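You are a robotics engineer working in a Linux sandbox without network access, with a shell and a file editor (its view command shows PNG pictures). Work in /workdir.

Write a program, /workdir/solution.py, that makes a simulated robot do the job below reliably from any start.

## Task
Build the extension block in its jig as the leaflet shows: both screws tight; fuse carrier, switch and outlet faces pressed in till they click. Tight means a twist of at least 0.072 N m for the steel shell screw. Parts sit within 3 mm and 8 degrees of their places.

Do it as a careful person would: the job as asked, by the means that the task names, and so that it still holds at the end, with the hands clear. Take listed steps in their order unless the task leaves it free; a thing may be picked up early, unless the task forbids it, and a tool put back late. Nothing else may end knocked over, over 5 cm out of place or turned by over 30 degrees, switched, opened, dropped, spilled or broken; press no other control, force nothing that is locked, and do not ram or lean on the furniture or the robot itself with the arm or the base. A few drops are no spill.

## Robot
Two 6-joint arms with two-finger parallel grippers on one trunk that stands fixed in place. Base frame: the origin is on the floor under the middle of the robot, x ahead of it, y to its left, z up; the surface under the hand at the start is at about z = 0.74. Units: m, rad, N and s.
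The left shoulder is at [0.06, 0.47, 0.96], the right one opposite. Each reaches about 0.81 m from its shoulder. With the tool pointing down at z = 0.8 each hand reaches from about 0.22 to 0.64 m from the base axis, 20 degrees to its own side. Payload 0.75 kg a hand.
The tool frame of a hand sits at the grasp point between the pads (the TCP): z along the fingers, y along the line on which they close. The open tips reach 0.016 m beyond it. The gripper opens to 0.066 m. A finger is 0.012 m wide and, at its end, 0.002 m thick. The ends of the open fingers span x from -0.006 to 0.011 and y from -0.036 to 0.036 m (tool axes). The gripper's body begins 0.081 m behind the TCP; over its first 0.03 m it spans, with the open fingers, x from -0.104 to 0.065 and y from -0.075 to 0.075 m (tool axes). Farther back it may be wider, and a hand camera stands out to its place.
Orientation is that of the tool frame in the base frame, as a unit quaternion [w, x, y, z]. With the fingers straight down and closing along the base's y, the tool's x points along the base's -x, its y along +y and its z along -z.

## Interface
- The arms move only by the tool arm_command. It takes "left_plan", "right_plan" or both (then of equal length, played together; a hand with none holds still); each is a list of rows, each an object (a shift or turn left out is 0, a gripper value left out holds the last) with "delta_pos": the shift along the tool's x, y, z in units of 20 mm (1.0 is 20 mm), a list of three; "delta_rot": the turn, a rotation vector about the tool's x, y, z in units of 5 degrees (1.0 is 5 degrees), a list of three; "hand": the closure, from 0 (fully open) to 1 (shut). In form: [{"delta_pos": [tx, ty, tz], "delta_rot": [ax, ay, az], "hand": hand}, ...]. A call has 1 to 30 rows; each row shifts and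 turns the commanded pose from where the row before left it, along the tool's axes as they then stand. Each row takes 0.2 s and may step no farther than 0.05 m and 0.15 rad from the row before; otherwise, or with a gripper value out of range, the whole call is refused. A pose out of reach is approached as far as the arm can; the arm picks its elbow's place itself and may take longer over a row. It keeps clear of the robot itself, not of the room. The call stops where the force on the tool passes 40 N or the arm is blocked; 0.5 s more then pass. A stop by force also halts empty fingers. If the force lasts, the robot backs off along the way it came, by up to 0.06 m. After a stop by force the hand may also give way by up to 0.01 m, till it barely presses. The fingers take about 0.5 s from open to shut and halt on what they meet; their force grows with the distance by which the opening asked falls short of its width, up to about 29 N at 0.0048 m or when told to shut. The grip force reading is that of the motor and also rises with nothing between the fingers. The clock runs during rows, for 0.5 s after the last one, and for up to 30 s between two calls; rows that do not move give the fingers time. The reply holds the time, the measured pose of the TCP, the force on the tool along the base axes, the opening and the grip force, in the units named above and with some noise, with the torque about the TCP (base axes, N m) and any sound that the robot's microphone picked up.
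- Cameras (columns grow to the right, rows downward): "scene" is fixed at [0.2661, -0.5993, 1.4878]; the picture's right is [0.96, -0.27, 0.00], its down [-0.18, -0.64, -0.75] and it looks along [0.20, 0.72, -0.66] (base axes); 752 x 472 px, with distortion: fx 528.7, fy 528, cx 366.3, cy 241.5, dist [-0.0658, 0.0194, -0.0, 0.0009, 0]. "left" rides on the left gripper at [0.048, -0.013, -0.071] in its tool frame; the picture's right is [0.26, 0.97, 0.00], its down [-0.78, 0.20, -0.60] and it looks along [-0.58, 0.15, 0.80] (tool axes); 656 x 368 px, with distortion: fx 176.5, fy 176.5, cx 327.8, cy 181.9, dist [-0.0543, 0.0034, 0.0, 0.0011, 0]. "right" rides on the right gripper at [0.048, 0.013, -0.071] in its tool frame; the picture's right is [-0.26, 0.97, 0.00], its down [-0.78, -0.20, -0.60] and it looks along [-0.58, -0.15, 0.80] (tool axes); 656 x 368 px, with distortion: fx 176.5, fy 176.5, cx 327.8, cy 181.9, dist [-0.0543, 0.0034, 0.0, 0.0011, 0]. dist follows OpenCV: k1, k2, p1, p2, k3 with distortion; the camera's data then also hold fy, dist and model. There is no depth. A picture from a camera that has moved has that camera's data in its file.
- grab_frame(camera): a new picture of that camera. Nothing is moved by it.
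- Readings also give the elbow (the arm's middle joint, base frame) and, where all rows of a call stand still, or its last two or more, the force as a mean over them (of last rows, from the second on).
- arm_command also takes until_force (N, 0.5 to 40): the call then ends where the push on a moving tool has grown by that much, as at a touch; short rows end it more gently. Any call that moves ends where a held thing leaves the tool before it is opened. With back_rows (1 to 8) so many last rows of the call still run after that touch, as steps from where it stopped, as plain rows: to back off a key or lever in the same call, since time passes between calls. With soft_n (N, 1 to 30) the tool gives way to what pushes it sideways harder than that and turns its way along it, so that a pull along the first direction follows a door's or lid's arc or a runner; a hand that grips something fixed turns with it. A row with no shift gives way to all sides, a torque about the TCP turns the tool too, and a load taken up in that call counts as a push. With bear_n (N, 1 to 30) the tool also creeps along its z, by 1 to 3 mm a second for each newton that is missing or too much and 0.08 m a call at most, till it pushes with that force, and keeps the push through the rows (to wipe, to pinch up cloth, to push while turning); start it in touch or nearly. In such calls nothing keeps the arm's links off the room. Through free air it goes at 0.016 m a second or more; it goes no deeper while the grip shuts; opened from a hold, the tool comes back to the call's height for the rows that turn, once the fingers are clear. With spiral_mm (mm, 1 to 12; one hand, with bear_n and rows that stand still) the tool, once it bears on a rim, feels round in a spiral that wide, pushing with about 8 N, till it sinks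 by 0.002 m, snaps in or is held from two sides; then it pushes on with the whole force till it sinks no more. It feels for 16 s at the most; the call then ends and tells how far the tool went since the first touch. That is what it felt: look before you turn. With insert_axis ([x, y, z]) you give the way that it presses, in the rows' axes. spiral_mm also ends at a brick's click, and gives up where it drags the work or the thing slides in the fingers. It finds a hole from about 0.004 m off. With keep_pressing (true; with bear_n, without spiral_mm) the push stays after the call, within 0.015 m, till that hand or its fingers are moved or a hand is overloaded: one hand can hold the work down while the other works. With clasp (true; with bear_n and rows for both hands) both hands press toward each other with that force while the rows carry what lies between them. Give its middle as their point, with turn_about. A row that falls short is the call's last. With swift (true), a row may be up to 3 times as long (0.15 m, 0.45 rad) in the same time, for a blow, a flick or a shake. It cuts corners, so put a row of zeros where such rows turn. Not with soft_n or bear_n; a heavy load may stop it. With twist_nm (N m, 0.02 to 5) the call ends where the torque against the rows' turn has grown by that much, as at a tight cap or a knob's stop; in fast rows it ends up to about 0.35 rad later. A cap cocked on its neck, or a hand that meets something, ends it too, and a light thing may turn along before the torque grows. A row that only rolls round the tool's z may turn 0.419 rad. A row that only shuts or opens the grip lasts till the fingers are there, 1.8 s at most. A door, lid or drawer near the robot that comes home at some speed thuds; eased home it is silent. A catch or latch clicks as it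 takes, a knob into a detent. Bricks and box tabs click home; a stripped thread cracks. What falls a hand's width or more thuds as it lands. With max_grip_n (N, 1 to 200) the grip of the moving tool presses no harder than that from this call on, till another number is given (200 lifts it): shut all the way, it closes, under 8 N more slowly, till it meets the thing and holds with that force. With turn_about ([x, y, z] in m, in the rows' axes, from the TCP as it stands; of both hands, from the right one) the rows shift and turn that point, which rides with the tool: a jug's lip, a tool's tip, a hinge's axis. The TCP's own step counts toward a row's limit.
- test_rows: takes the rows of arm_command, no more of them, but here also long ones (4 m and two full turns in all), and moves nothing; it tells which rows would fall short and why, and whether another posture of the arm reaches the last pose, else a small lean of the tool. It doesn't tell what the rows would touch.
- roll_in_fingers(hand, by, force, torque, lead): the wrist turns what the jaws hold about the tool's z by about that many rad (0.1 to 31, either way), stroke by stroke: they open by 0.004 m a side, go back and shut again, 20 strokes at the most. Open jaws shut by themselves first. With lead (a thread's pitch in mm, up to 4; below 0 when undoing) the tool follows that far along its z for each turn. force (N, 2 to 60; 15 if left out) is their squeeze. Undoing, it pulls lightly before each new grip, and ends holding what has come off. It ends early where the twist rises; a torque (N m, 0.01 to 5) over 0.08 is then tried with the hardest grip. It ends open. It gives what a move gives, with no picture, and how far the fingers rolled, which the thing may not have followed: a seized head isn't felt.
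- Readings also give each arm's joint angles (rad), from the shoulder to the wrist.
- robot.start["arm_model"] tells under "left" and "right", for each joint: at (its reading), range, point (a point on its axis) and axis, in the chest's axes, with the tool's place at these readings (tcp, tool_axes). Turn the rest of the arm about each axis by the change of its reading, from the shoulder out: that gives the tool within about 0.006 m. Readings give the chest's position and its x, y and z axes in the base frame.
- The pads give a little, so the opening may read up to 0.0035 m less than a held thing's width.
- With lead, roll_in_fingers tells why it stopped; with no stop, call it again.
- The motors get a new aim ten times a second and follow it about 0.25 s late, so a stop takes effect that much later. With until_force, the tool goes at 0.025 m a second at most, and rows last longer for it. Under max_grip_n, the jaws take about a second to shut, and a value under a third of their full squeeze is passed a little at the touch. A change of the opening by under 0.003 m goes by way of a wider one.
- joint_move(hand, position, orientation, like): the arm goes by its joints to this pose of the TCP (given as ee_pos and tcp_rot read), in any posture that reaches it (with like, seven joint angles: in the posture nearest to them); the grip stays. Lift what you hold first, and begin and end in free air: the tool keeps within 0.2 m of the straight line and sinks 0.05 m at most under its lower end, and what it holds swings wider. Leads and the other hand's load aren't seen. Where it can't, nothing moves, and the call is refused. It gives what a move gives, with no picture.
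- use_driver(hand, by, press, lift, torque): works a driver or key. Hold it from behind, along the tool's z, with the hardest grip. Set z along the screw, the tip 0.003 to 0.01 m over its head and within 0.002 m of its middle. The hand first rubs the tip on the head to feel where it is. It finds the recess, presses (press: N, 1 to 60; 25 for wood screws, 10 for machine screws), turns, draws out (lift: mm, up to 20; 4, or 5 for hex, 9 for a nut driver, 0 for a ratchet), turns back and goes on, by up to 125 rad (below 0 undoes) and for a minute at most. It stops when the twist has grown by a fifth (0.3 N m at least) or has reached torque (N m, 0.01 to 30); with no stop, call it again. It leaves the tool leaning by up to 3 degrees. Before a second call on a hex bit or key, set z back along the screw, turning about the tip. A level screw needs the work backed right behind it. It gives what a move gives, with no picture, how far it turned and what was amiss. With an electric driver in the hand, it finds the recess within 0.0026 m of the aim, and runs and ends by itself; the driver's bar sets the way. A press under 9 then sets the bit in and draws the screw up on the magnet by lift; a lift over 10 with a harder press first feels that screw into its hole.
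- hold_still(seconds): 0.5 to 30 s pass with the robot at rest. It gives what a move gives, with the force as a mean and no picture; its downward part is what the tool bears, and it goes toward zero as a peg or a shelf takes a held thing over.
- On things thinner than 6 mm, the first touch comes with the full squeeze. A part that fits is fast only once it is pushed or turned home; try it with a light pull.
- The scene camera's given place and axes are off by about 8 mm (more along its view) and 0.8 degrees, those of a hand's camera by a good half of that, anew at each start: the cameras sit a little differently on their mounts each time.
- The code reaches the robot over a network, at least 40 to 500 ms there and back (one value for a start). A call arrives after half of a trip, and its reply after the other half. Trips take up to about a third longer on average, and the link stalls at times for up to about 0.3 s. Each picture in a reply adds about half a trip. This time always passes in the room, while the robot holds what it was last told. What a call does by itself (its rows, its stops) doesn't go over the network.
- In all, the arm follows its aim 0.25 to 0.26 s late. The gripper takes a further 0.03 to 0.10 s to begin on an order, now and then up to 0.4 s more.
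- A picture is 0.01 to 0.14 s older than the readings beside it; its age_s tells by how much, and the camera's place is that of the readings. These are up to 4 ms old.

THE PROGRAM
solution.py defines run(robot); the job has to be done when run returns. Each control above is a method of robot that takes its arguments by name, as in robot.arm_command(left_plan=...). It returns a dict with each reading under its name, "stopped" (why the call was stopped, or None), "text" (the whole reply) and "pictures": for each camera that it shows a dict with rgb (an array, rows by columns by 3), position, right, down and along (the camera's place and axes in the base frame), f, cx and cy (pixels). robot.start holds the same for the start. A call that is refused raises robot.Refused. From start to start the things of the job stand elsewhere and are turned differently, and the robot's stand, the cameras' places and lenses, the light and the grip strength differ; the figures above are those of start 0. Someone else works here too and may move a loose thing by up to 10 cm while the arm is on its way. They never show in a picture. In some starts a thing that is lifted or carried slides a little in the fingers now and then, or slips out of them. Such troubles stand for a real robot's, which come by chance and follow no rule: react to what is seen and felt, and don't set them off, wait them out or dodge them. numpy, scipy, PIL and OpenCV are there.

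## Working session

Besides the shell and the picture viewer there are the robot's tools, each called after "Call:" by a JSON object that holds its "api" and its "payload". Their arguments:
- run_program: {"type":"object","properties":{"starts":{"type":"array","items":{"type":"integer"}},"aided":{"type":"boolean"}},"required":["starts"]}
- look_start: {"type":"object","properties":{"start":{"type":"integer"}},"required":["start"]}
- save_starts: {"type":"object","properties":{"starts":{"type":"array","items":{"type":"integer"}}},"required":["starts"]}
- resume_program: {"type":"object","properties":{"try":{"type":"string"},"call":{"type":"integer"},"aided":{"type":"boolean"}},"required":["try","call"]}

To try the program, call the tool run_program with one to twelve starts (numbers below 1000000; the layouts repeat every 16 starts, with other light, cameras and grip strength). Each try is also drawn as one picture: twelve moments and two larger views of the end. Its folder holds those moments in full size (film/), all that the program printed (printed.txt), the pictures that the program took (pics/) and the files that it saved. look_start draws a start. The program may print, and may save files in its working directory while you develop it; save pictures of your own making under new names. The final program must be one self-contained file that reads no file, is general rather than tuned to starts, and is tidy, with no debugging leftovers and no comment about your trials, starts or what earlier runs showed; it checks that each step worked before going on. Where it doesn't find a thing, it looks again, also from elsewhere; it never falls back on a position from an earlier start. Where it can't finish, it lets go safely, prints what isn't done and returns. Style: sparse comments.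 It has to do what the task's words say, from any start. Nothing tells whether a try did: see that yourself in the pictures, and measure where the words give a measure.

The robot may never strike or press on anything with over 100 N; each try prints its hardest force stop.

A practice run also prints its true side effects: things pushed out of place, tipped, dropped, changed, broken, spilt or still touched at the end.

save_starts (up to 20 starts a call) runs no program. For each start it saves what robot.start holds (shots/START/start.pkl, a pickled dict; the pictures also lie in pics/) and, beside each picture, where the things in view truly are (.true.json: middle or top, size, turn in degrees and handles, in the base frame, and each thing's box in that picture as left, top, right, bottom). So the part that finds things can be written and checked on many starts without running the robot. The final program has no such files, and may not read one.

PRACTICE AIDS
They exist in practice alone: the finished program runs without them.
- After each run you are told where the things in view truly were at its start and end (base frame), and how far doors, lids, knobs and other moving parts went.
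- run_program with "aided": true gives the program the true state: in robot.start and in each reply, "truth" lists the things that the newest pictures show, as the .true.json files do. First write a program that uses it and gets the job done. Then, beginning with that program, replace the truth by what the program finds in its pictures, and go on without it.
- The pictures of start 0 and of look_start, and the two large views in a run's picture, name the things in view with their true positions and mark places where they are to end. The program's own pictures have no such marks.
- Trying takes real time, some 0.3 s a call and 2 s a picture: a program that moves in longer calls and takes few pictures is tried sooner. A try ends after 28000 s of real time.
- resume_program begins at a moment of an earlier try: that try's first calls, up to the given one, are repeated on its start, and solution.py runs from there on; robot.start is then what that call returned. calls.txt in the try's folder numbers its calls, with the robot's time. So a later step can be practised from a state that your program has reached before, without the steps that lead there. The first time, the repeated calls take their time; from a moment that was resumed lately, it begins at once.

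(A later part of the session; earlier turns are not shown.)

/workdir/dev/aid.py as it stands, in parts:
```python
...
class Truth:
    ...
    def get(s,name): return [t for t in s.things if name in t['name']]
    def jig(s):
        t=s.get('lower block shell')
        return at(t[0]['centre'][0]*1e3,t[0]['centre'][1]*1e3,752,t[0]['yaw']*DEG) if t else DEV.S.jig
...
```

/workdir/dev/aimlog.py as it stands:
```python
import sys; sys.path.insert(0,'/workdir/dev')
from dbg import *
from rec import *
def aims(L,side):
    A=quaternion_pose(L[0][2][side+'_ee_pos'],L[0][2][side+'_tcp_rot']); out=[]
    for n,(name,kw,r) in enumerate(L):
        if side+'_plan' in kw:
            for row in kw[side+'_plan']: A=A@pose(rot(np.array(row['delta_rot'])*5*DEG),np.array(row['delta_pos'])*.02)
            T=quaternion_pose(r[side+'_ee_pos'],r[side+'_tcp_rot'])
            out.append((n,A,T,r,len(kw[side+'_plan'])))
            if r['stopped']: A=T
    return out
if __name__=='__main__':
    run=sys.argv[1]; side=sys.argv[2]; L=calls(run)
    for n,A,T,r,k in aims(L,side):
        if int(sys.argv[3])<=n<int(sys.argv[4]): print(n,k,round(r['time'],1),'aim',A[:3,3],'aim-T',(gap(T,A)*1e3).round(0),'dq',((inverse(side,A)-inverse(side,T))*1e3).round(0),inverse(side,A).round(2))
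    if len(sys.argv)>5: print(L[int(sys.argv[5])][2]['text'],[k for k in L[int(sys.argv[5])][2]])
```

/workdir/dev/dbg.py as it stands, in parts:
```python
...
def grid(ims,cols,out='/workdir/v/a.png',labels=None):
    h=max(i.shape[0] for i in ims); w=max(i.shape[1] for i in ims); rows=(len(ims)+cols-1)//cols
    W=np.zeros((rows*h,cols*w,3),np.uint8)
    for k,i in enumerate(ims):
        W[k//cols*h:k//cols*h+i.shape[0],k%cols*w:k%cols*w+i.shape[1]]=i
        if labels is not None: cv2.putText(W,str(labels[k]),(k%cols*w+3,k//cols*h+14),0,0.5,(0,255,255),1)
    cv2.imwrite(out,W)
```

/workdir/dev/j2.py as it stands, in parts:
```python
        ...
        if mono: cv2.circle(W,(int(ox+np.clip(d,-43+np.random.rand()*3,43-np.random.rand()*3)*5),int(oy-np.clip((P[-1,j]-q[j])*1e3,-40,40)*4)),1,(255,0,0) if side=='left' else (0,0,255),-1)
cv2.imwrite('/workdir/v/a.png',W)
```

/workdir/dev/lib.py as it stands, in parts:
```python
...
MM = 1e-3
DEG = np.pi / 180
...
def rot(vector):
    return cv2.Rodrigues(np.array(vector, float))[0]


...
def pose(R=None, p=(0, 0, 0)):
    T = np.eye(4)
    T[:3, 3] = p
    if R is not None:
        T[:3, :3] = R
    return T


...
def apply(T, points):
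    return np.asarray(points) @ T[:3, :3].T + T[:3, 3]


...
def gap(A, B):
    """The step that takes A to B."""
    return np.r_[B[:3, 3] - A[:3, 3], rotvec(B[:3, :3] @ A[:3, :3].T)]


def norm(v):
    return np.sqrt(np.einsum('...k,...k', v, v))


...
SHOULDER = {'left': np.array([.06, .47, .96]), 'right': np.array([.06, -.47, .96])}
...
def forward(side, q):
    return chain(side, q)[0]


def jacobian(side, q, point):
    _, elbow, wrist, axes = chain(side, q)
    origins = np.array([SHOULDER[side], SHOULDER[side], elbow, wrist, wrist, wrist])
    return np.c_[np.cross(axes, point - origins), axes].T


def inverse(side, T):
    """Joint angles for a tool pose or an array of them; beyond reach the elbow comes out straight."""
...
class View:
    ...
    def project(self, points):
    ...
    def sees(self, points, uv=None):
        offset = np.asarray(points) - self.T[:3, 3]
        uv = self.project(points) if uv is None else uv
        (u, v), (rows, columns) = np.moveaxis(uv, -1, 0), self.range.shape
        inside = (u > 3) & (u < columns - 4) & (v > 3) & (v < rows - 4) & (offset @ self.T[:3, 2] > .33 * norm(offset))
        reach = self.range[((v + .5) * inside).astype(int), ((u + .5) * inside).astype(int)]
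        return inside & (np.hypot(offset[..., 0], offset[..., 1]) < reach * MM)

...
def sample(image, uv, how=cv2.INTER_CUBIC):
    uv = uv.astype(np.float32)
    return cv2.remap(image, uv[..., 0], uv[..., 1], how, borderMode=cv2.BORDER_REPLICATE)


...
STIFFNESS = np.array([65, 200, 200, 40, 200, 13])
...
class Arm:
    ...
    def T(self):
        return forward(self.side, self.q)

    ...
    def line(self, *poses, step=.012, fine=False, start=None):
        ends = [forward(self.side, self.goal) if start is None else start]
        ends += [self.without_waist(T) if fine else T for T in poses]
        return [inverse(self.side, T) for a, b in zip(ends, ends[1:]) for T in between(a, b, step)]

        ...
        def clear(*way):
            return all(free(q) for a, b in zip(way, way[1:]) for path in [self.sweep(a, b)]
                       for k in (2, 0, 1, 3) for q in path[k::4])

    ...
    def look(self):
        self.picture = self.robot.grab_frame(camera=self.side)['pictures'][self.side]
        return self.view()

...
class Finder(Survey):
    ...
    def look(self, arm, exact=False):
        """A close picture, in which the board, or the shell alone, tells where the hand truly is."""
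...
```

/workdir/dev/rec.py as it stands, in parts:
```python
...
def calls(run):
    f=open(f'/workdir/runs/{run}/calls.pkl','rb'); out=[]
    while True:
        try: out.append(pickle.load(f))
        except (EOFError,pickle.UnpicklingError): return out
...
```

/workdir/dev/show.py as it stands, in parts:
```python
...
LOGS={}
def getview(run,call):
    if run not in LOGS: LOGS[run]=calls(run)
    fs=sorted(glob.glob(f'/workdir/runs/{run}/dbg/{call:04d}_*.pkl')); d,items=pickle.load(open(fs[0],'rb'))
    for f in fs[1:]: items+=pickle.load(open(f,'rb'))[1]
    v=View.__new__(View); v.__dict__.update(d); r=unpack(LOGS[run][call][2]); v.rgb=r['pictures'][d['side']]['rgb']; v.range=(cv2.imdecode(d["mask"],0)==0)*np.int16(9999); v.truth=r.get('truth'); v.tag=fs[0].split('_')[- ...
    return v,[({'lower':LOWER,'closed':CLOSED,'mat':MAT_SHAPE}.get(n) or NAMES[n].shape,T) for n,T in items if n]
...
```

View /workdir/start0/pics/000_scene.png

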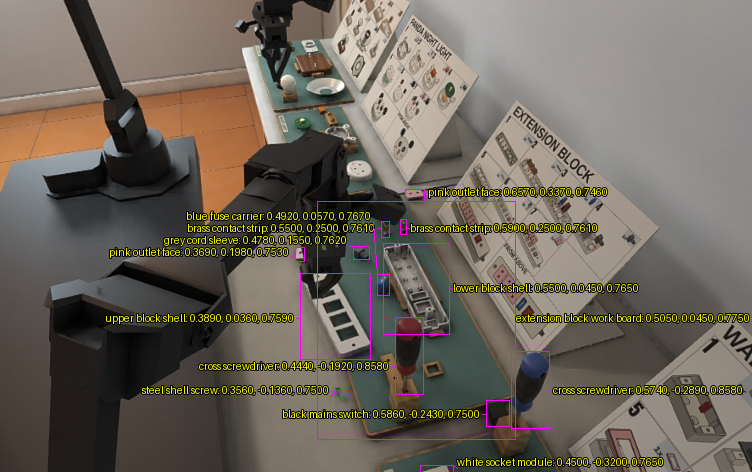

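```bash
cd /workdir; ls -t v | head -70 | tr '\n' ' '; ls pics | head; cd dev; cat > /tmp/drift.py <<'E'
import sys; sys.path.insert(0,'/workdir/dev')
from aimlog import *
np.set_printoptions(precision=0,suppress=True,linewidth=200)
for run in ('011_start5','011_start12','010_start14'):
    L=calls(run); print(run,len(L),'oor',[n for n,(a,b,r) in enumerate(L) if 'out of reach' in r['text']][:10],'stop',[n for n,(a,b,r) in enumerate(L) if r.get('stopped')][:10],'other',[n for n,(a,b,r) in enumerate(L) if a not in('arm_command','grab_frame')][:10])
    for side in SHOULDER:
        rows=[(n,(inverse(side,A)-inverse(side,T))*1e3,gap(T,A)*1e3) for n,A,T,r,k in aims(L,side) if k>8 and T[2,3]>.81]
        for i in range(0,len(rows),25):
            c=rows[i:i+25]; print(' ',side,c[0][0],np.median([x[1] for x in c],0),np.median([x[2] for x in c],0))
E
python3 /tmp/drift.py
```

```text
a.png upper.png face.png sleeve.png strip.png switch.png screw.png fuse.png b.png s3.png s2.png s1.png s0.png 011_start5 1085 oor [] stop [] other [0]
  left 2 [-3. -0.  4. -5. -5.  7.] [-1. -0. -0. -4. -0. -4.]
  left 91 [-5. -0.  1.  1. -1.  0.] [ 0. -0.  1. -2. -1. -3.]
  left 196 [-2.  6.  4. -0. -3.  2.] [-1. -0. -1. -1.  4. -2.]
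  left 369 [-8.  8. -4. -7.  0.  1.] [-2. -2. -3. -1.  9. -1.]
  left 505 [ -2. -28.  48. -11. -25.  -0.] [ -6.   1.   2. -13.   9. -12.]
  left 742 [ -2. -34.  54. -15. -33.   7.] [ -6.   1.   2. -16.  10. -15.]
  left 793 [ -0. -39.  39. -21.  -7.  44.] [ -8.   2.   6. -15.  14. -28.]
  right 1 [ 4.  2. -1. -8.  2.  8.] [  0.  -0.  -0. -15.  -3.  -3.]
  right 139 [  4.   4.   1. -12.   1.   7.] [  0.  -0.  -1. -15.  -4.  -0.]
  right 272 [  2.   3. -11.  -7.   6.   6.] [ 0.  1.  2. -3. -1.  1.]
  right 992 [  3.  -0. -10.  -8.  10.  16.] [ -1.   1.   3. -15.   0.   2.]
011_start12 167 oor [] stop [] other [0]
  left 2 [-3. -2.  8.  3. -5. -0.] [-0.  1. -0.  2. -3. -2.]
  right 19 [-1. -4. -8. 21.  4. -7.] [ 0.  4.  5. 22.  2. -4.]
  right 95 [  4.  -1. -16.  20.   8.  -0.] [ 1.  6.  8. 24. -4. -4.]
010_start14 503 oor [] stop [178] other [0, 183, 246, 429]
  left 2 [ -4. -10.  -3.   4.  -6.  -2.] [  2.  -2.   3.  -2. -12.   0.]
  right 1 [  5.   1.   1. -12.  -0.   6.] [-0. -1. -0. -9. -5.  2.]
```

```bash
cd /workdir/dev; cat > /tmp/drift2.py <<'E'
import sys; sys.path.insert(0,'/workdir/dev')
from aimlog import *
np.set_printoptions(precision=0,suppress=True,linewidth=200)
run,side,a,b=sys.argv[1],sys.argv[2],int(sys.argv[3]),int(sys.argv[4])
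L=calls(run)
for n,A,T,r,k in aims(L,side):
    if a<=n<b and k>=int(sys.argv[5]): print(n,k,(T[:3,3]*1e3),(inverse(side,A)-inverse(side,T))*1e3,gap(T,A)*1e3,np.round(inverse(side,T),2).tolist(),r['text'].split('chest axes')[-1].split('\n')[1:])
E
python3 /tmp/drift2.py 011_start5 left 360 560 6; python3 - <<'E'
import sys; sys.path.insert(0,'/workdir/dev')
from rec import *
L=calls('011_start5'); print(L[1][2]['text']); print(L[0][2]['text'][:1500])
E
```

```text
366 7 [494. 273. 822.] [ -0. -14.  -5.   3.  -4.  -1.] [  4.  -1.   8.  -6. -22.  -1.] [-0.37, 0.56, 1.58, -0.17, 0.94, -1.84] []
367 13 [ 270.  464. 1092.] [-1.  7. -1. 14.  5. 10.] [ 0.  3. -1. 14. 10. -9.] [0.01, -0.51, 1.95, -0.04, 1.67, 0.02] []
369 15 [550. 295. 816.] [ -8.  17. -17.   4.   4.  -9.] [ 1. -4. -4.  4.  2. -1.] [-0.33, 0.72, 1.31, -0.03, 1.08, -1.89] []
421 7 [417. 292. 810.] [ -1. -15.  -3.   6.   2.  -4.] [  3.  -1.   7.  -3. -16.  -1.] [-0.44, 0.4, 1.92, -0.05, 0.79, -2.0] []
425 30 [375. 182. 879.] [ -7. -13.  -8.  -5.   2.  16.] [ -0.  -5.   8. -16. -11. -20.] [-0.73, 0.34, 1.73, -0.03, 1.04, 1.11] []
426 11 [347. 145. 906.] [ -8. -11. -15.  -9.  10.   7.] [ -2.  -6.   9. -17.  -5. -12.] [-0.84, 0.32, 1.66, -0.02, 1.12, 2.31] []
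428 26 [ 270.  468. 1090.] [-15.   4.  -4.  11.   8. -22.] [-0. -1.  0. 10.  9.  9.] [0.03, -0.51, 1.95, -0.04, 1.66, 0.05] []
432 18 [313.  39. 813.] [-11.   9. -12. -14.   1.   9.] [ -6.  -6.  -1.  -7.   9. -13.] [-1.04, 0.66, 1.42, -0.01, 1.02, 0.53] []
439 6 [322.  33. 780.] [ -0. -21.   0. -22.   3.  13.] [ -1.  -5.  11. -26.   5.  -2.] [-1.01, 0.74, 1.4, -0.06, 0.96, 0.58] []
441 6 [323.  33. 812.] [ -2. -22.  -8. -10.   2.  -0.] [  1.  -6.  14. -29.  -8.   3.] [-1.01, 0.68, 1.38, -0.06, 1.02, 0.58] []
442 12 [423.  38. 828.] [-7. -0. 14. -8. -8.  6.] [ -6.  -2.  -4.  -1.   9. -10.] [-0.86, 0.86, 0.99, -0.04, 1.25, 0.71] []
447 6 [414.  38. 806.] [ -1.  -2.   5. -14.  -5.   7.] [ -2.  -2.  -0. -10.   9.  -3.] [-0.86, 0.89, 1.01, -0.06, 1.22, 0.73] []
448 6 [415.  37. 801.] [ -0.   2.   1. -16.  -7.   8.] [ -2.  -3.  -1. -13.   8.  -2.] [-0.86, 0.9, 1.01, -0.06, 1.21, 0.73] []
462 6 [419.  30. 831.] [ -1. -18. -11.  -6.  10.  -3.] [  1.  -4.  14. -18.  -8.   4.] [-0.86, 0.86, 0.99, -0.08, 1.24, 0.74] []
464 30 [402. 190. 828.] [  3. -16.  10.  -7.  -0.  -0.] [-1.  1.  4. -8. -2.  7.] [-0.67, 0.47, 1.72, -0.04, 0.91, -1.21] []
465 13 [357. 272. 822.] [ 1. -6.  5. -3.  0. -5.] [-1.  0.  1. -3.  1.  8.] [-0.58, 0.27, 2.09, -0.02, 0.75, -2.15] []
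467 8 [355. 260. 833.] [ -1.  13. -10.  -2.   9. -12.] [ 0. -1. -2.  7. 10. 10.] [-0.57, 0.39, 1.86, -0.1, 1.11, -2.66] []
469 30 [356. 231. 823.] [-9. 11. -7. -6.  5. 12.] [ -3.  -3.  -3.   5.  13. -15.] [-0.88, 0.52, 1.74, 0.41, 1.24, -0.8] []
470 10 [360. 214. 826.] [-10.   8.  -5.  -6.   2.   8.] [ -3.  -3.  -3.   4.  11. -12.] [-0.96, 0.57, 1.7, 0.55, 1.27, -0.27] []
472 23 [307. 264. 821.] [ -9.  13.   5.   6.   6. -21.] [-5.  2. -5. 15. 17.  7.] [-0.71, 0.12, 2.35, 0.07, 0.47, 2.28] []
474 30 [332. 353. 880.] [ -8.  -4.   7.  13.  -8. -25.] [-3. -0. -2.  8. 10.  8.] [-0.08, -0.12, 2.5, -0.88, 0.67, 0.17] []
476 7 [306. 171. 897.] [ -5.  12. -12. -10.   7.  -3.] [-1. -4. -1. -1. 11.  3.] [-0.85, 0.18, 1.92, -0.07, 0.98, -0.97] []
478 16 [387. 265. 885.] [-1. 13. -9. -0.  8. -8.] [ 0. -0. -3.  8.  6.  9.] [-0.67, 0.4, 1.65, 0.22, 1.37, -2.8] []
480 16 [386. 252. 838.] [-9. 10. -5. -3.  5.  5.] [ -3.  -3.  -3.   4.  11. -10.] [-0.73, 0.63, 1.5, 0.28, 1.5, -1.2] []
482 17 [375. 256. 846.] [ -1. -11.   8.  -7.  -2.   1.] [-2. -1.  3. -8. -2.  2.] [-0.6, 0.33, 1.88, 0.02, 1.0, 0.84] []
484 12 [399. 267. 851.] [ 0.  8. -1. -5. -2.  3.] [-0. -1. -3. -2.  6.  1.] [-0.38, 0.42, 1.76, -0.34, 1.16, 2.57] []
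486 18 [315. 246. 820.] [-13.  -6.   3.  -8.   5. -11.] [-5. -3.  1. -1.  5.  4.] [-0.73, 0.29, 2.06, 0.03, 0.87, 0.29] []
488 23 [283. 233. 837.] [-10.  -2.   3. -10.  -1.   3.] [-4. -3.  0. -5.  5. -6.] [-0.79, 0.15, 2.2, -0.05, 0.76, 2.49] []
490 10 [336. 256. 829.] [ -0.  10.   0.  -7.  -1. -11.] [-1. -1. -3.  4. 13. 14.] [-0.43, 0.39, 1.95, -0.46, 1.1, 2.29] []
492 30 [285. 247. 847.] [-12.  -1.   2. -12.  -3.  -4.] [-5. -2. -1. -7.  7. -1.] [-1.09, 0.14, 2.28, 0.7, 0.83, -2.14] []
493 6 [280. 237. 818.] [ -9.  14.   0. -18.  -8.   8.] [-5. -1. -6.  6. 19. -3.] [-1.15, 0.23, 2.33, 0.89, 0.74, -2.64] []
495 10 [270. 140. 898.] [  1.  12. -15. -15.   9.   7.] [-1. -3. -1. -3. 16.  1.] [-0.96, 0.27, 1.78, -0.09, 1.17, -0.94] []
497 10 [356. 249. 898.] [-4. 12. -4. -3. -3.  1.] [-0. -2. -4.  1.  6. -4.] [-0.61, 0.34, 1.7, -0.07, 1.39, 0.55] []
499 24 [224. 334. 879.] [-14.   5.   6. -13.  -0.   3.] [-5. -0. -3.  5. 14. -8.] [-0.99, -0.39, 2.67, 0.48, 0.74, 2.79] []
501 24 [300. 246. 834.] [-15.  13.  -7. -14.  -8.  -4.] [-5. -5. -4. -6. 15. -4.] [-1.03, 0.09, 2.52, 1.4, 0.48, -1.02] []
503 20 [291. 266. 836.] [ -5.  14.  -7. -15.  -5.  -3.] [-2. -3. -4. -5. 10.  7.] [-1.02, 0.26, 2.16, 0.57, 1.03, -2.09] []
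505 13 [304. 284. 834.] [ -1.   1.   6. -11.  -5.   8.] [-2. -1. -1. -5.  5.  0.] [-0.57, 0.14, 2.24, -0.17, 0.79, -1.88] []
507 6 [378. 308. 810.] [ -1.  11.   0.  -2. -10.  -0.] [-0.  0. -4.  5.  3.  4.] [-0.27, 0.27, 2.22, -0.67, 0.61, -1.29] []
513 6 [375. 300. 799.] [ -3.  -6.  -2.   6. -10. -12.] [  3.  -0.   2.   3. -13.   7.] [-0.29, 0.32, 2.2, -0.7, 0.61, -1.29] []
514 30 [362. 183. 806.] [-11.  15.  -5. -10.  -3.   6.] [-3. -4. -4. -0.  6. -8.] [-0.48, 0.45, 2.02, -0.99, 0.76, 0.22] []
515 30 [296.  23. 823.] [-10.  15.  -6. -22.   8.  16.] [ -4.  -5.  -3. -14.   9.  -6.] [-0.76, 0.68, 1.77, -1.4, 0.97, 2.35] []
523 7 [298.  26. 824.] [ -5. -14.  10. -17.   2.  -0.] [ -2.  -2.   6. -11.   6.   6.] [-0.74, 0.68, 1.76, -1.4, 1.0, 2.34] []
524 17 [284.  12. 821.] [ -8.   7.   7. -15. -10.  -4.] [-6. -2. -5. -2. 14.  3.] [-1.11, 0.68, 1.35, -0.01, 1.08, 0.98] []
531 6 [282.  10. 817.] [ -1. -13. -18. -15.   6.  -2.] [  0.  -7.  12. -28.   1.   7.] [-1.1, 0.71, 1.32, -0.06, 1.11, 1.02] []
532 30 [390. 110. 838.] [  2. -12.   1. -10.  -4.  -1.] [  1.  -2.   6. -17.  -4.   8.] [-0.82, 0.59, 1.46, -0.01, 1.07, -1.08] []
533 14 [418. 148. 844.] [  1. -13.   7.  -7.  -8.  -7.] [  0.  -1.   4. -13.  -6.  11.] [-0.73, 0.56, 1.49, -0.0, 1.06, -1.78] []
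547 6 [420. 148. 823.] [ -2. -13.   5. -16.  -2.  15.] [ -2.  -3.   5. -17.   1.  -8.] [-0.71, 0.6, 1.5, -0.06, 1.02, -1.74] []
548 6 [420. 147. 816.] [-4. 16. -9. -0. -2. -5.] [-0. -2. -6.  4.  4.  1.] [-0.7, 0.66, 1.42, -0.07, 1.11, -1.72] []
556 8 [419. 148. 822.] [ -2. -18.  12. -14.  -9.   8.] [ -2.  -2.   6. -18.  -4.  -2.] [-0.7, 0.61, 1.49, -0.09, 1.03, -1.7] []
557 6 [422. 146. 816.] [-3. 12. -6. -8.  3. -4.] [-2. -2. -4.  1. 12.  4.] [-0.7, 0.66, 1.42, -0.09, 1.1, -1.7] []
time: 3.9
left_ee_pos: [0.3462, 0.2351, 1.0869]
left_tcp_rot: [-0.007, 0.002, 1.0, 0.008]
left_ft_force: [0.6, 1.2, -0.7]
left_torque: [-0.11, -0.01, 0.0]
left_gripper_width: 0.0663
left_grip_force: 0.0
left_joint angles: [0.689, 0.056, 0.0, 1.414, -0.002, 1.693, 0.684]
left_elbow: [0.1159, 0.4239, 1.2538]
right_ee_pos: [0.2684, -0.4716, 1.0873]
right_tcp_rot: [0.002, 0.001, 1.0, 0.009]
right_ft_force: [4.8, 1.9, 3.6]
right_torque: [-0.05, 0.11, -0.11]
right_gripper_width: 0.0662
right_grip_force: 0.1
right_joint angles: [-0.026, -0.496, 0.0, 1.95, 0.019, 1.684, -0.023]
right_elbow: [-0.031, -0.4688, 1.2488]
right joints allow a turn about the tool's z of: [2.967, -2.967]
chest position: [-0.0001, 0.0001, 0.9601]
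chest axes: [[1.0, 0.0, 0.0], [0.0, 1.0, 0.0], [0.0, 0.0, 1.0]]
time: 0.0
left_ee_pos: [0.3462, 0.235, 1.0869]
left_tcp_rot: [-0.007, 0.002, 1.0, 0.007]
left_ft_force: [0.0, 0.3, -0.4]
left_torque: [0.02, -0.02, 0.02]
left_gripper_width: 0.0663
left_grip_force: 0.0
left_joint angles: [0.689, 0.056, 0.0, 1.414, -0.002, 1.693, 0.684]
left_elbow: [0.1159, 0.4239, 1.2538]
right_ee_pos: [0.2854, -0.0367, 1.0434]
right_tcp_rot: [-0.006, -0.004, 1.0, -0.009]
right_ft_force: [0.1, -0.2, 0.1]
right_torque: [-0.02, -0.05, 0.0]
right_gripper_width: 0.0662
right_grip_force: 0.1
right_joint angles: [1.091, 0.503, 0.0, 0.902, 0.003, 1.758, 1.08]
right_elbow: [0.15, -0.2939, 1.1962]
chest position: [-0.0001, 0.0001, 0.9601]
chest axes: [[1.0, 0.0, 0.0], [0.0, 1.0, 0.0], [0.0, 0.0, 1.0]]
```

```bash
cd /workdir/dev; python3 /tmp/drift2.py 011_start5 left 556 760 7 | cut -c1-200 | awk 'NR%2==0' | head -50; python3 /tmp/drift2.py 011_start5 left 0 60 1 | cut -c1-200 | head -24
```

```text
565 7 [420. 147. 824.] [ -1. -19.  15. -13.  -8.  11.] [ -2.  -1.   5. -17.  -3.  -5.] [-0.69, 0.6, 1.49, -0.11, 1.02, -1.69] []
574 7 [419. 148. 823.] [ -1. -15.   5.  -8.  -1.  10.] [ -1.  -2.   6. -12.  -5.  -7.] [-0.69, 0.6, 1.51, -0.13, 1.02, -1.67] []
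596 7 [418. 146. 816.] [-0. 11.  0.  1. -3.  9.] [-1.  1. -5.  4.  5. -9.] [-0.67, 0.65, 1.44, -0.19, 1.1, -1.62] []
614 7 [420. 147. 816.] [-0.  4.  7. -4. -7.  3.] [-2.  1. -4.  1.  5. -1.] [-0.66, 0.66, 1.43, -0.18, 1.1, -1.62] []
652 7 [419. 148. 820.] [ -0. -27.  17.  -5.   4.   9.] [-3.  1.  9. -8. -3. -7.] [-0.66, 0.6, 1.51, -0.22, 1.01, -1.6] []
668 7 [420. 147. 822.] [ -1. -33.  25.  -4.   2.  10.] [-5.  2.  9. -7. -4. -9.] [-0.65, 0.61, 1.51, -0.22, 1.01, -1.6] []
678 7 [313.  33. 825.] [ -1. -50.  36. -25. -16.  26.] [ -5.  -0.  16. -37.   3. -15.] [-1.03, 0.67, 1.35, -0.03, 1.11, 0.54] []
683 17 [336.  61. 840.] [ -2.  -7.  11. -28.   9.  32.] [ -6.  -0.   1. -11.  12. -17.] [-0.83, 0.47, 1.76, -0.63, 0.67, 1.17] []
687 20 [332.  31. 827.] [ -8. -49.  47. -14. -23.   5.] [ -8.   0.  12. -28.   3. -13.] [-1.1, 0.76, 1.2, 0.23, 1.26, -0.62] []
697 29 [414. -36. 835.] [ -9. -25.  49.  -4. -17. -10.] [ -9.   3.  -2.   2.  13. -12.] [-1.17, 0.91, 1.07, 0.87, 1.0, -1.61] []
706 12 [419. -44. 812.] [ -4. -23.  48. -10. -28.  -3.] [ -7.   2.  -2.  -5.  16. -14.] [-1.13, 0.98, 0.95, 0.69, 1.0, -1.46] []
708 8 [414. -37. 814.] [ -4. -32.  53.  -3. -33.  -1.] [ -6.   1.   2. -10.   6. -21.] [-1.13, 0.97, 0.94, 0.62, 1.06, -1.38] []
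713 10 [414. -35. 823.] [ -3. -56.  52. -14. -27.  -9.] [ -6.  -0.  16. -36.   7.  -5.] [-1.12, 0.91, 1.04, 0.64, 0.96, -1.45] []
718 10 [418. -44. 813.] [ -2. -28.  47. -22. -29.  13.] [ -7.   1.   1.  -9.  20. -20.] [-1.11, 0.97, 0.95, 0.6, 1.0, -1.42] []
720 8 [414. -37. 814.] [ -3. -31.  48. -16. -27.   2.] [ -6.   1.   2. -13.  15. -12.] [-1.11, 0.96, 0.94, 0.57, 1.04, -1.35] []
725 11 [414. -37. 823.] [ -2. -58.  56.  -8. -25.  -7.] [ -5.   1.  16. -30.   1.  -6.] [-1.11, 0.9, 1.04, 0.59, 0.95, -1.41] []
729 10 [416. -45. 814.] [ -3. -31.  51. -19. -30.   9.] [ -7.   1.   1. -11.  18. -18.] [-1.1, 0.96, 0.95, 0.54, 0.99, -1.38] []
731 7 [415. -38. 824.] [ -0. -62.  65. -12. -33.  -9.] [ -5.   2.  16. -35.   4.  -6.] [-1.1, 0.9, 1.03, 0.57, 0.95, -1.4] []
734 9 [416. -39. 818.] [ -2. -64.  72. -11. -37.  -0.] [ -6.   1.  15. -29.   3. -16.] [-1.1, 0.96, 0.92, 0.52, 1.05, -1.31] []
738 11 [416. -39. 829.] [ -1. -64.  74. -10. -41.  -9.] [ -6.   2.  15. -34.   4.  -9.] [-1.1, 0.9, 1.01, 0.54, 0.97, -1.38] []
742 14 [416. -49. 819.] [ -3. -34.  57. -20. -33.  10.] [ -8.   1.   1. -11.  18. -20.] [-1.1, 0.96, 0.91, 0.49, 1.01, -1.34] []
744 9 [416. -39. 820.] [ -2. -33.  59. -15. -38.   3.] [ -6.   1.   1. -15.  14. -16.] [-1.09, 0.95, 0.92, 0.49, 1.05, -1.3] []
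748 11 [416. -39. 830.] [ -2. -61.  73.  -2. -41. -10.] [ -5.   2.  14. -30.  -3. -12.] [-1.09, 0.89, 1.01, 0.5, 0.96, -1.36] []
752 15 [422. -46. 823.] [ -2. -36.  65. -19. -46.  10.] [ -7.   1.   1. -17.  15. -24.] [-1.08, 0.96, 0.9, 0.48, 1.02, -1.32] []
754 9 [415. -39. 821.] [ -3. -32.  59.  -7. -38.  -0.] [ -6.   1.   1. -11.   7. -17.] [-1.08, 0.94, 0.92, 0.44, 1.04, -1.27] []
757 13 [418. -46. 821.] [ -3. -27.  44. -21. -25.  11.] [ -7.   0.   1. -11.  17. -17.] [-1.08, 0.94, 0.94, 0.44, 0.98, -1.31] []
759 8 [416. -37. 829.] [ -2. -55.  54. -10. -27.  -1.] [ -5.   1.  15. -29.   0.  -9.] [-1.07, 0.88, 1.03, 0.46, 0.94, -1.33] []
2 25 [ 440.  130. 1051.] [ -4.  -1.   4.   4. -15.   8.] [  0.  -3.  -0.  -2. -10. -16.] [-0.86, 0.32, 1.23, 0.34, 1.31, 2.24] []
4 8 [388.  40. 853.] [-4.  4. -1. -9. -9. -8.] [ -2.  -4.  -2. -11.   3.   6.] [-0.94, 0.74, 1.13, 0.06, 1.23, 1.96] []
6 9 [558. 240. 904.] [-3. -4.  6.  9. -6. -9.] [  0.  -0.   1.   3. -11.   2.] [-0.6, 0.8, 0.93, 0.46, 1.49, 1.93] []
8 9 [541. 281. 852.] [  8. -27.  15.  -2.  -8.  -1.] [  1.   3.  10.  -9. -18.   9.] [-0.38, 0.68, 1.25, 0.01, 1.21, 1.38] []
10 7 [530.  98. 872.] [  5. -15.  27.  -4. -17.  -4.] [ 1.  2.  1. -6. -2. 11.] [-0.63, 0.98, 0.63, -0.11, 1.45, 1.08] []
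12 15 [434. 172. 867.] [  4. -22.  15.  -7.  -8.  -3.] [ 0.  1.  7. -9. -9. 14.] [-0.46, 0.56, 1.51, -0.58, 1.18, -0.18] []
14 16 [340. 292. 884.] [-4. -7.  6. -3.  1. 16.] [ -2.  -0.   1.   1.  -0. -18.] [-0.61, -0.03, 2.26, 0.12, 0.7, 1.14] []
16 19 [267. 113. 863.] [ -3.   3.  -8. -11.  -1.   8.] [-2. -4.  1. -7.  6. -5.] [-1.17, 0.29, 1.91, 0.36, 0.86, -1.84] []
18 14 [ 270.  463. 1091.] [-7.  0.  1. 13.  0. -2.] [-0.  1. -0. 13.  1. -4.] [0.01, -0.51, 1.95, -0.05, 1.67, 0.03] []
36 16 [567. 174. 839.] [-3.  3. -3.  3. -8. -2.] [ 1. -3. -0. -3. -8. -4.] [-0.58, 0.74, 1.23, 0.19, 0.86, -1.47] []
38 30 [604. 164. 840.] [ 6. -0.  8. -4. -8. 11.] [ 1.  4. -2.  2. -2.  1.] [-0.47, 0.75, 1.28, -0.25, 0.57, 1.59] []
39 2 [606. 165. 839.] [ 4.  0.  3.  5. -0.  1.] [ 1.  3. -1.  6.  0.  1.] [-0.46, 0.75, 1.28, -0.28, 0.55, 1.71] []
41 14 [579. 138. 835.] [-6. -6. 11.  2. -8.  8.] [ -2.  -3.   0.   1.  -4. -14.] [-0.57, 1.02, 0.66, -0.0, 1.31, 2.6] []
43 10 [322.  -4. 841.] [  3. -32.  25.  -9. -14.  -1.] [ -1.   1.  10. -23.  -2.   4.] [-1.11, 0.81, 1.05, 0.12, 1.32, 1.38] []
45 18 [335.  36. 831.] [ -7. -28.  13.  -5.  -5.  -9.] [ -4.  -3.  10. -24.  -3.  -0.] [-1.2, 0.74, 1.3, 0.56, 1.21, -1.03] []
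47 27 [344.  96. 818.] [  6.   8.  11. -14.   0.  17.] [-2.  3. -6.  2. 14. -0.] [-0.74, 0.51, 1.77, -0.65, 0.77, -2.4] []
49 18 [ 271.  464. 1091.] [ 2. -5.  4. 10. -1.  7.] [-1.  2. -0. 10. -1. -3.] [0.01, -0.5, 1.94, -0.04, 1.67, 0.03] []
58 13 [351. 173. 844.] [ 0.  3. -0. -4.  1. -3.] [-1. -0. -1.  1.  5.  6.] [-0.79, 0.47, 1.65, -0.01, 1.17, -1.37] []
```

```bash
cd /workdir/dev; cat > /tmp/drift3.py <<'E'
import sys; sys.path.insert(0,'/workdir/dev')
from aimlog import *
np.set_printoptions(precision=1,suppress=True,linewidth=200)
run,side=sys.argv[1],sys.argv[2]
L=calls(run); rows=[]
for n,A,T,r,k in aims(L,side):
    q=inverse(side,T); J=jacobian(side,q,T[:3,3]); tau=J.T@np.r_[r[side+'_ft_force'],r[side+'_torque']]
    rows.append((n,k,inverse(side,A)-q,tau,q,A))
y=np.array([r[2] for r in rows]); x=np.array([r[3] for r in rows])
dy,dx=np.diff(y,axis=0),np.diff(x,axis=0)
kp=(dx*dx).sum(0)/(dx*dy).sum(0); print('kp',kp,(dx*dy).sum(0)/(dy*dy).sum(0),'res',(dy-dx/kp).std(0)*1e3,'median abs',np.median(np.abs(dy-dx/kp),0)*1e3)
W=np.full((6*150,1400,3),255,np.uint8)
K=-STIFFNESS
for i,(n,k,d,tau,q,A) in enumerate(rows):
    e=gap(forward(side,q+tau/K),A)*1e3
    for j in range(6):
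        s=6 if j<3 else 2
        if i==0:
            for v in (-10,0,10): cv2.line(W,(0,75+150*j-v*s),(1400,75+150*j-v*s),(200,200,200),1)
        cv2.circle(W,(int(i*1390/len(rows)),int(75+150*j-np.clip(e[j]*s,-74,74))),2,(255,0,0) if k>8 else (0,0,255),-1)
    if i%40==0: cv2.putText(W,str(n),(int(i*1390/len(rows)),12),0,.4,(0,0,0),1)
cv2.imwrite('/workdir/v/a.png',W)
E
python3 /tmp/drift3.py 011_start5 left
```

```text
kp [-1054.   -174.5  -745.9  -258.8 -3277.3   -21.5] [-14.  -20.3 -57.6  -3.3 -23.9  -6.1] res [ 7.7 20.1 16.   8.2  9.7  8.2] median abs [1.2 7.9 4.2 3.5 3.8 3.6]
```

View /workdir/v/a.png

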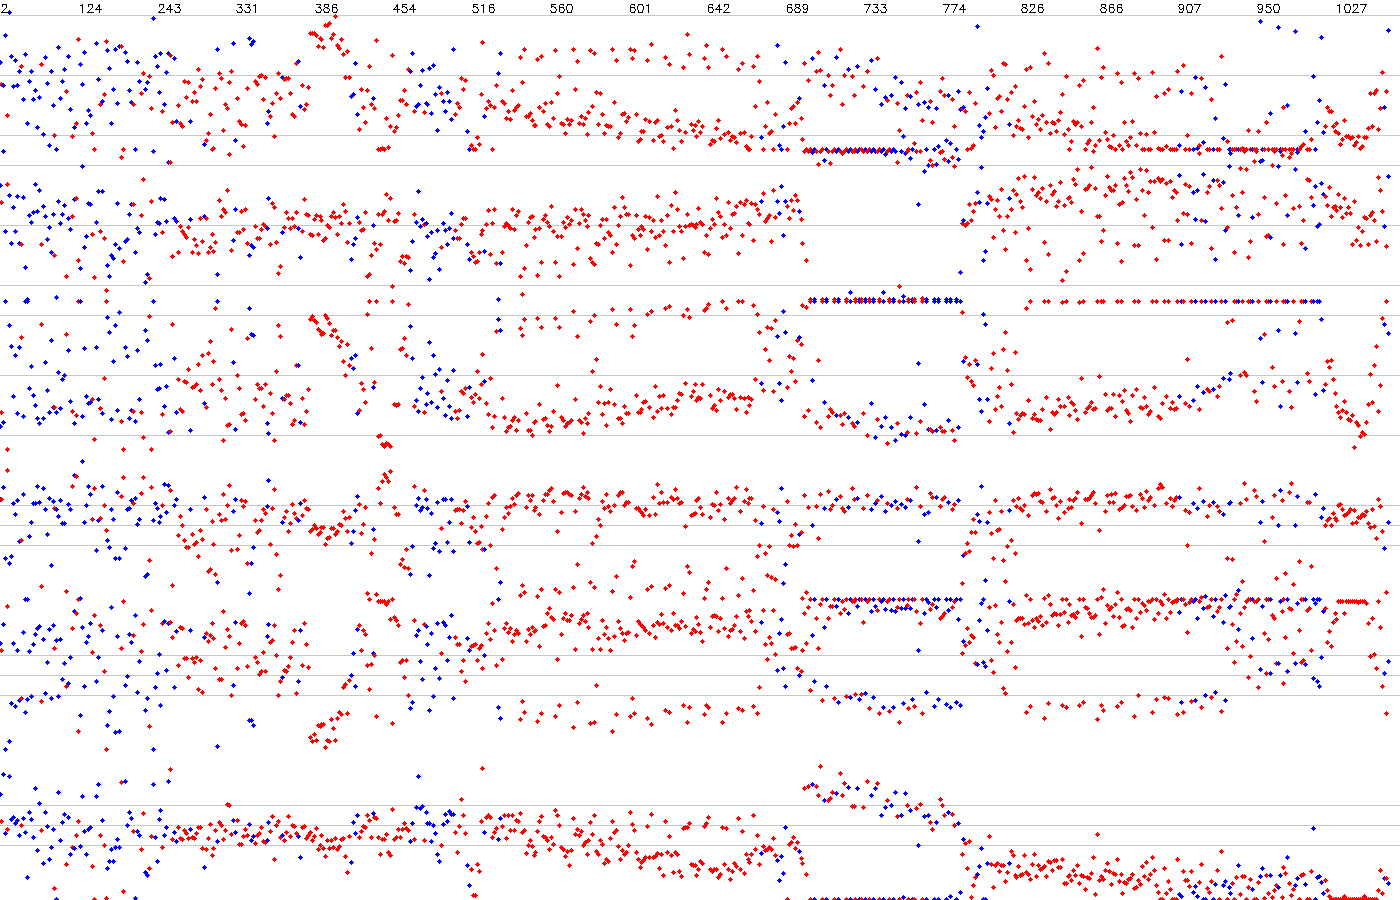

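```bash
cd /workdir/dev; cat dbg.py show.py crop.py | head -70; ls /workdir/runs/002_start1/pics /workdir/runs/003_start0/pics | grep png | head -60 | tr '\n' ' '
```

```text
import os; os.environ.setdefault('OMP_NUM_THREADS','1')
from lib import *
import pickle, json, glob, time, sys
np.set_printoptions(precision=3,suppress=True,linewidth=200)
def shot(s): return pickle.load(open(f'/workdir/shots/{s}/start.pkl','rb'))
def draw(v,items,size=400,crop=None,pad=14,flip=True,mask=False):
    pts=[]
    for M,T in items:
        e=M.edges(T,v)
        if len(e.points): pts.append((v.project(apply(T,e.points-e.spans*.22)),v.project(apply(T,e.points+e.spans*.22))))
    h,w=v.rgb.shape[:2]
    if crop is None:
        if pts: a=np.vstack([q[0] for q in pts]); crop=[int(max(0,a[:,0].min()-pad)),int(max(0,a[:,1].min()-pad)),int(min(w,a[:,0].max()+pad)),int(min(h,a[:,1].max()+pad))]
        else: crop=[0,0,w,h]
    im=v.rgb[...,::-1].copy()
    if mask: im[cv2.morphologyEx((v.range==0).astype(np.uint8),cv2.MORPH_GRADIENT,np.ones((2,2),np.uint8))>0]=(255,0,255)
    im=im[crop[1]:crop[3],crop[0]:crop[2]]; sc=size/max(im.shape[:2])
    im=(255*np.clip(im/np.percentile(im,99.7),0,1)**0.8).astype(np.uint8)
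    im=cv2.resize(im,None,fx=sc,fy=sc,interpolation=cv2.INTER_CUBIC)
    for k,(A,B) in enumerate(pts):
        for a,b in zip(A,B):
            f=lambda u:tuple((((u-crop[:2]+.5)*sc-.5)*16).round().astype(int).tolist())
            cv2.line(im,f(a),f(b),[(0,0,255),(0,255,0),(255,128,0),(0,255,255),(255,0,255)][k%5],1,cv2.LINE_AA,4)
    return im[::-1,::-1].copy() if flip else im
def grid(ims,cols,out='/workdir/v/a.png',labels=None):
    h=max(i.shape[0] for i in ims); w=max(i.shape[1] for i in ims); rows=(len(ims)+cols-1)//cols
    W=np.zeros((rows*h,cols*w,3),np.uint8)
    for k,i in enumerate(ims):
        W[k//cols*h:k//cols*h+i.shape[0],k%cols*w:k%cols*w+i.shape[1]]=i
        if labels is not None: cv2.putText(W,str(labels[k]),(k%cols*w+3,k//cols*h+14),0,0.5,(0,255,255),1)
    cv2.imwrite(out,W)
from dbg import *
from rec import *
NAMES={'grey cord sleeve':SLEEVE,'upper block shell':UPPER,'brass contact strip':STRIP,'blue fuse carrier':FUSE,'black mains switch':SWITCH,'steel shell screw':SCREW,'pink outlet face':FACE}
LOGS={}
def getview(run,call):
    if run not in LOGS: LOGS[run]=calls(run)
    fs=sorted(glob.glob(f'/workdir/runs/{run}/dbg/{call:04d}_*.pkl')); d,items=pickle.load(open(fs[0],'rb'))
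    for f in fs[1:]: items+=pickle.load(open(f,'rb'))[1]
    v=View.__new__(View); v.__dict__.update(d); r=unpack(LOGS[run][call][2]); v.rgb=r['pictures'][d['side']]['rgb']; v.range=(cv2.imdecode(d["mask"],0)==0)*np.int16(9999); v.truth=r.get('truth'); v.tag=fs[0].split('_')[-1][:-4]
    return v,[({'lower':LOWER,'closed':CLOSED,'mat':MAT_SHAPE}.get(n) or NAMES[n].shape,T) for n,T in items if n]
if __name__=='__main__':
    ims=[];lab=[]; plain='-p' in sys.argv; full='-f' in sys.argv; args=[a for a in sys.argv[1:] if a[0]!='-']
    for a in args:
        if '_' in a: run=a; continue
        v,items=getview(run,int(a)); ims.append(draw(v,[] if plain else items,size=740 if full else 490,crop=[0,0,656,368] if full else [230,20,430,230] if v.side=='left' else [226,20,426,230],flip=False)); lab.append(f'{a} {v.tag}')
    grid(ims,2 if full else 3,labels=lab)
"""crop.py RUN name-substring [maxdist] : crops around a true thing in all hand pictures of a run"""
from show import *
def crops(run,name,lo=0,hi=10**9,maxd=.2,half=.03,most=12,pick=None,size=250):
    out=[];lab=[]
    fs=sorted({int(f.split('/')[-1][:4]) for f in glob.glob(f'/workdir/runs/{run}/dbg/*.pkl')})
    for c in fs:
        if not lo<=c<hi: continue
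        v,items=getview(run,c); J=[t for t in v.truth if t['name']=='lower block shell']
        for t in v.truth:
            if name in t['name'] and (pick is None or pick(t)):
                p=np.array(t['centre']); d=norm(p-v.T[:3,3])
                if d<maxd and v.sees(p[None])[0]:
                    u=v.project(p); r=int(176*half/d)+4; x0,y0=int(max(u[0]-r,0)),int(max(u[1]-r,0))
                    out.append(draw(v,[],size,[x0,y0,min(x0+2*r,656),min(y0+2*r,368)],flip=False)); lab.append(f"{run[9:]}:{c} d{d*1e3:.0f} t{t['tilt']}")
    k=np.linspace(0,len(out)-1,min(most,len(out))).astype(int)
    return [out[i] for i in k],[lab[i] for i in k]
000_left.png 000_right.png 000_scene.png 000_left.png 000_right.png 000_scene.png 021_right.png 024_scene.png 
```

```bash
cd /workdir/dev; cat > /tmp/leaf.py <<'E'
import sys; sys.path.insert(0,'/workdir/dev')
from show import *
best=[]
for run in ('011_start5','011_start15','011_start2','011_start8'):
  for c in sorted({int(f.split('/')[-1][:4]) for f in glob.glob(f'/workdir/runs/{run}/dbg/*look.pkl')})[::2]:
    v,_=getview(run,c)
    if c>300: break
    leaf=v.jig@pose(rot(-X*30*DEG),np.array([0,128,-12])*MM)
    P=apply(leaf,np.array([[x,0,z] for x in (-100,0,100,200) for z in (30,80,130)])*MM)
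    best.append(((v.sees(P)/norm(P-v.T[:3,3])).mean(),run,c))
  LOGS.clear()
best.sort(reverse=True); print(best[:6]); ims=[]
for _,run,c in best[:4]:
    v,_=getview(run,c); leaf=v.jig@pose(rot(-X*30*DEG),np.array([0,128,-12])*MM)
    xs,zs=np.meshgrid(np.arange(-240,240,.65),np.arange(260,0,-.65)); P=apply(leaf,np.stack([xs,0*xs,zs],-1)*MM)
    ims.append(sample(v.rgb,v.project(P))[...,::-1])
grid(ims,2)
E
python3 /tmp/leaf.py
```

```text
[(np.float64(2.6893816822229506), '011_start8', 163), (np.float64(2.6787437743919242), '011_start2', 253), (np.float64(2.5699518050350725), '011_start8', 91), (np.float64(2.5292111925181096), '011_start5', 153), (np.float64(2.525665231917618), '011_start2', 240), (np.float64(2.5024397833315803), '011_start2', 198)]
```

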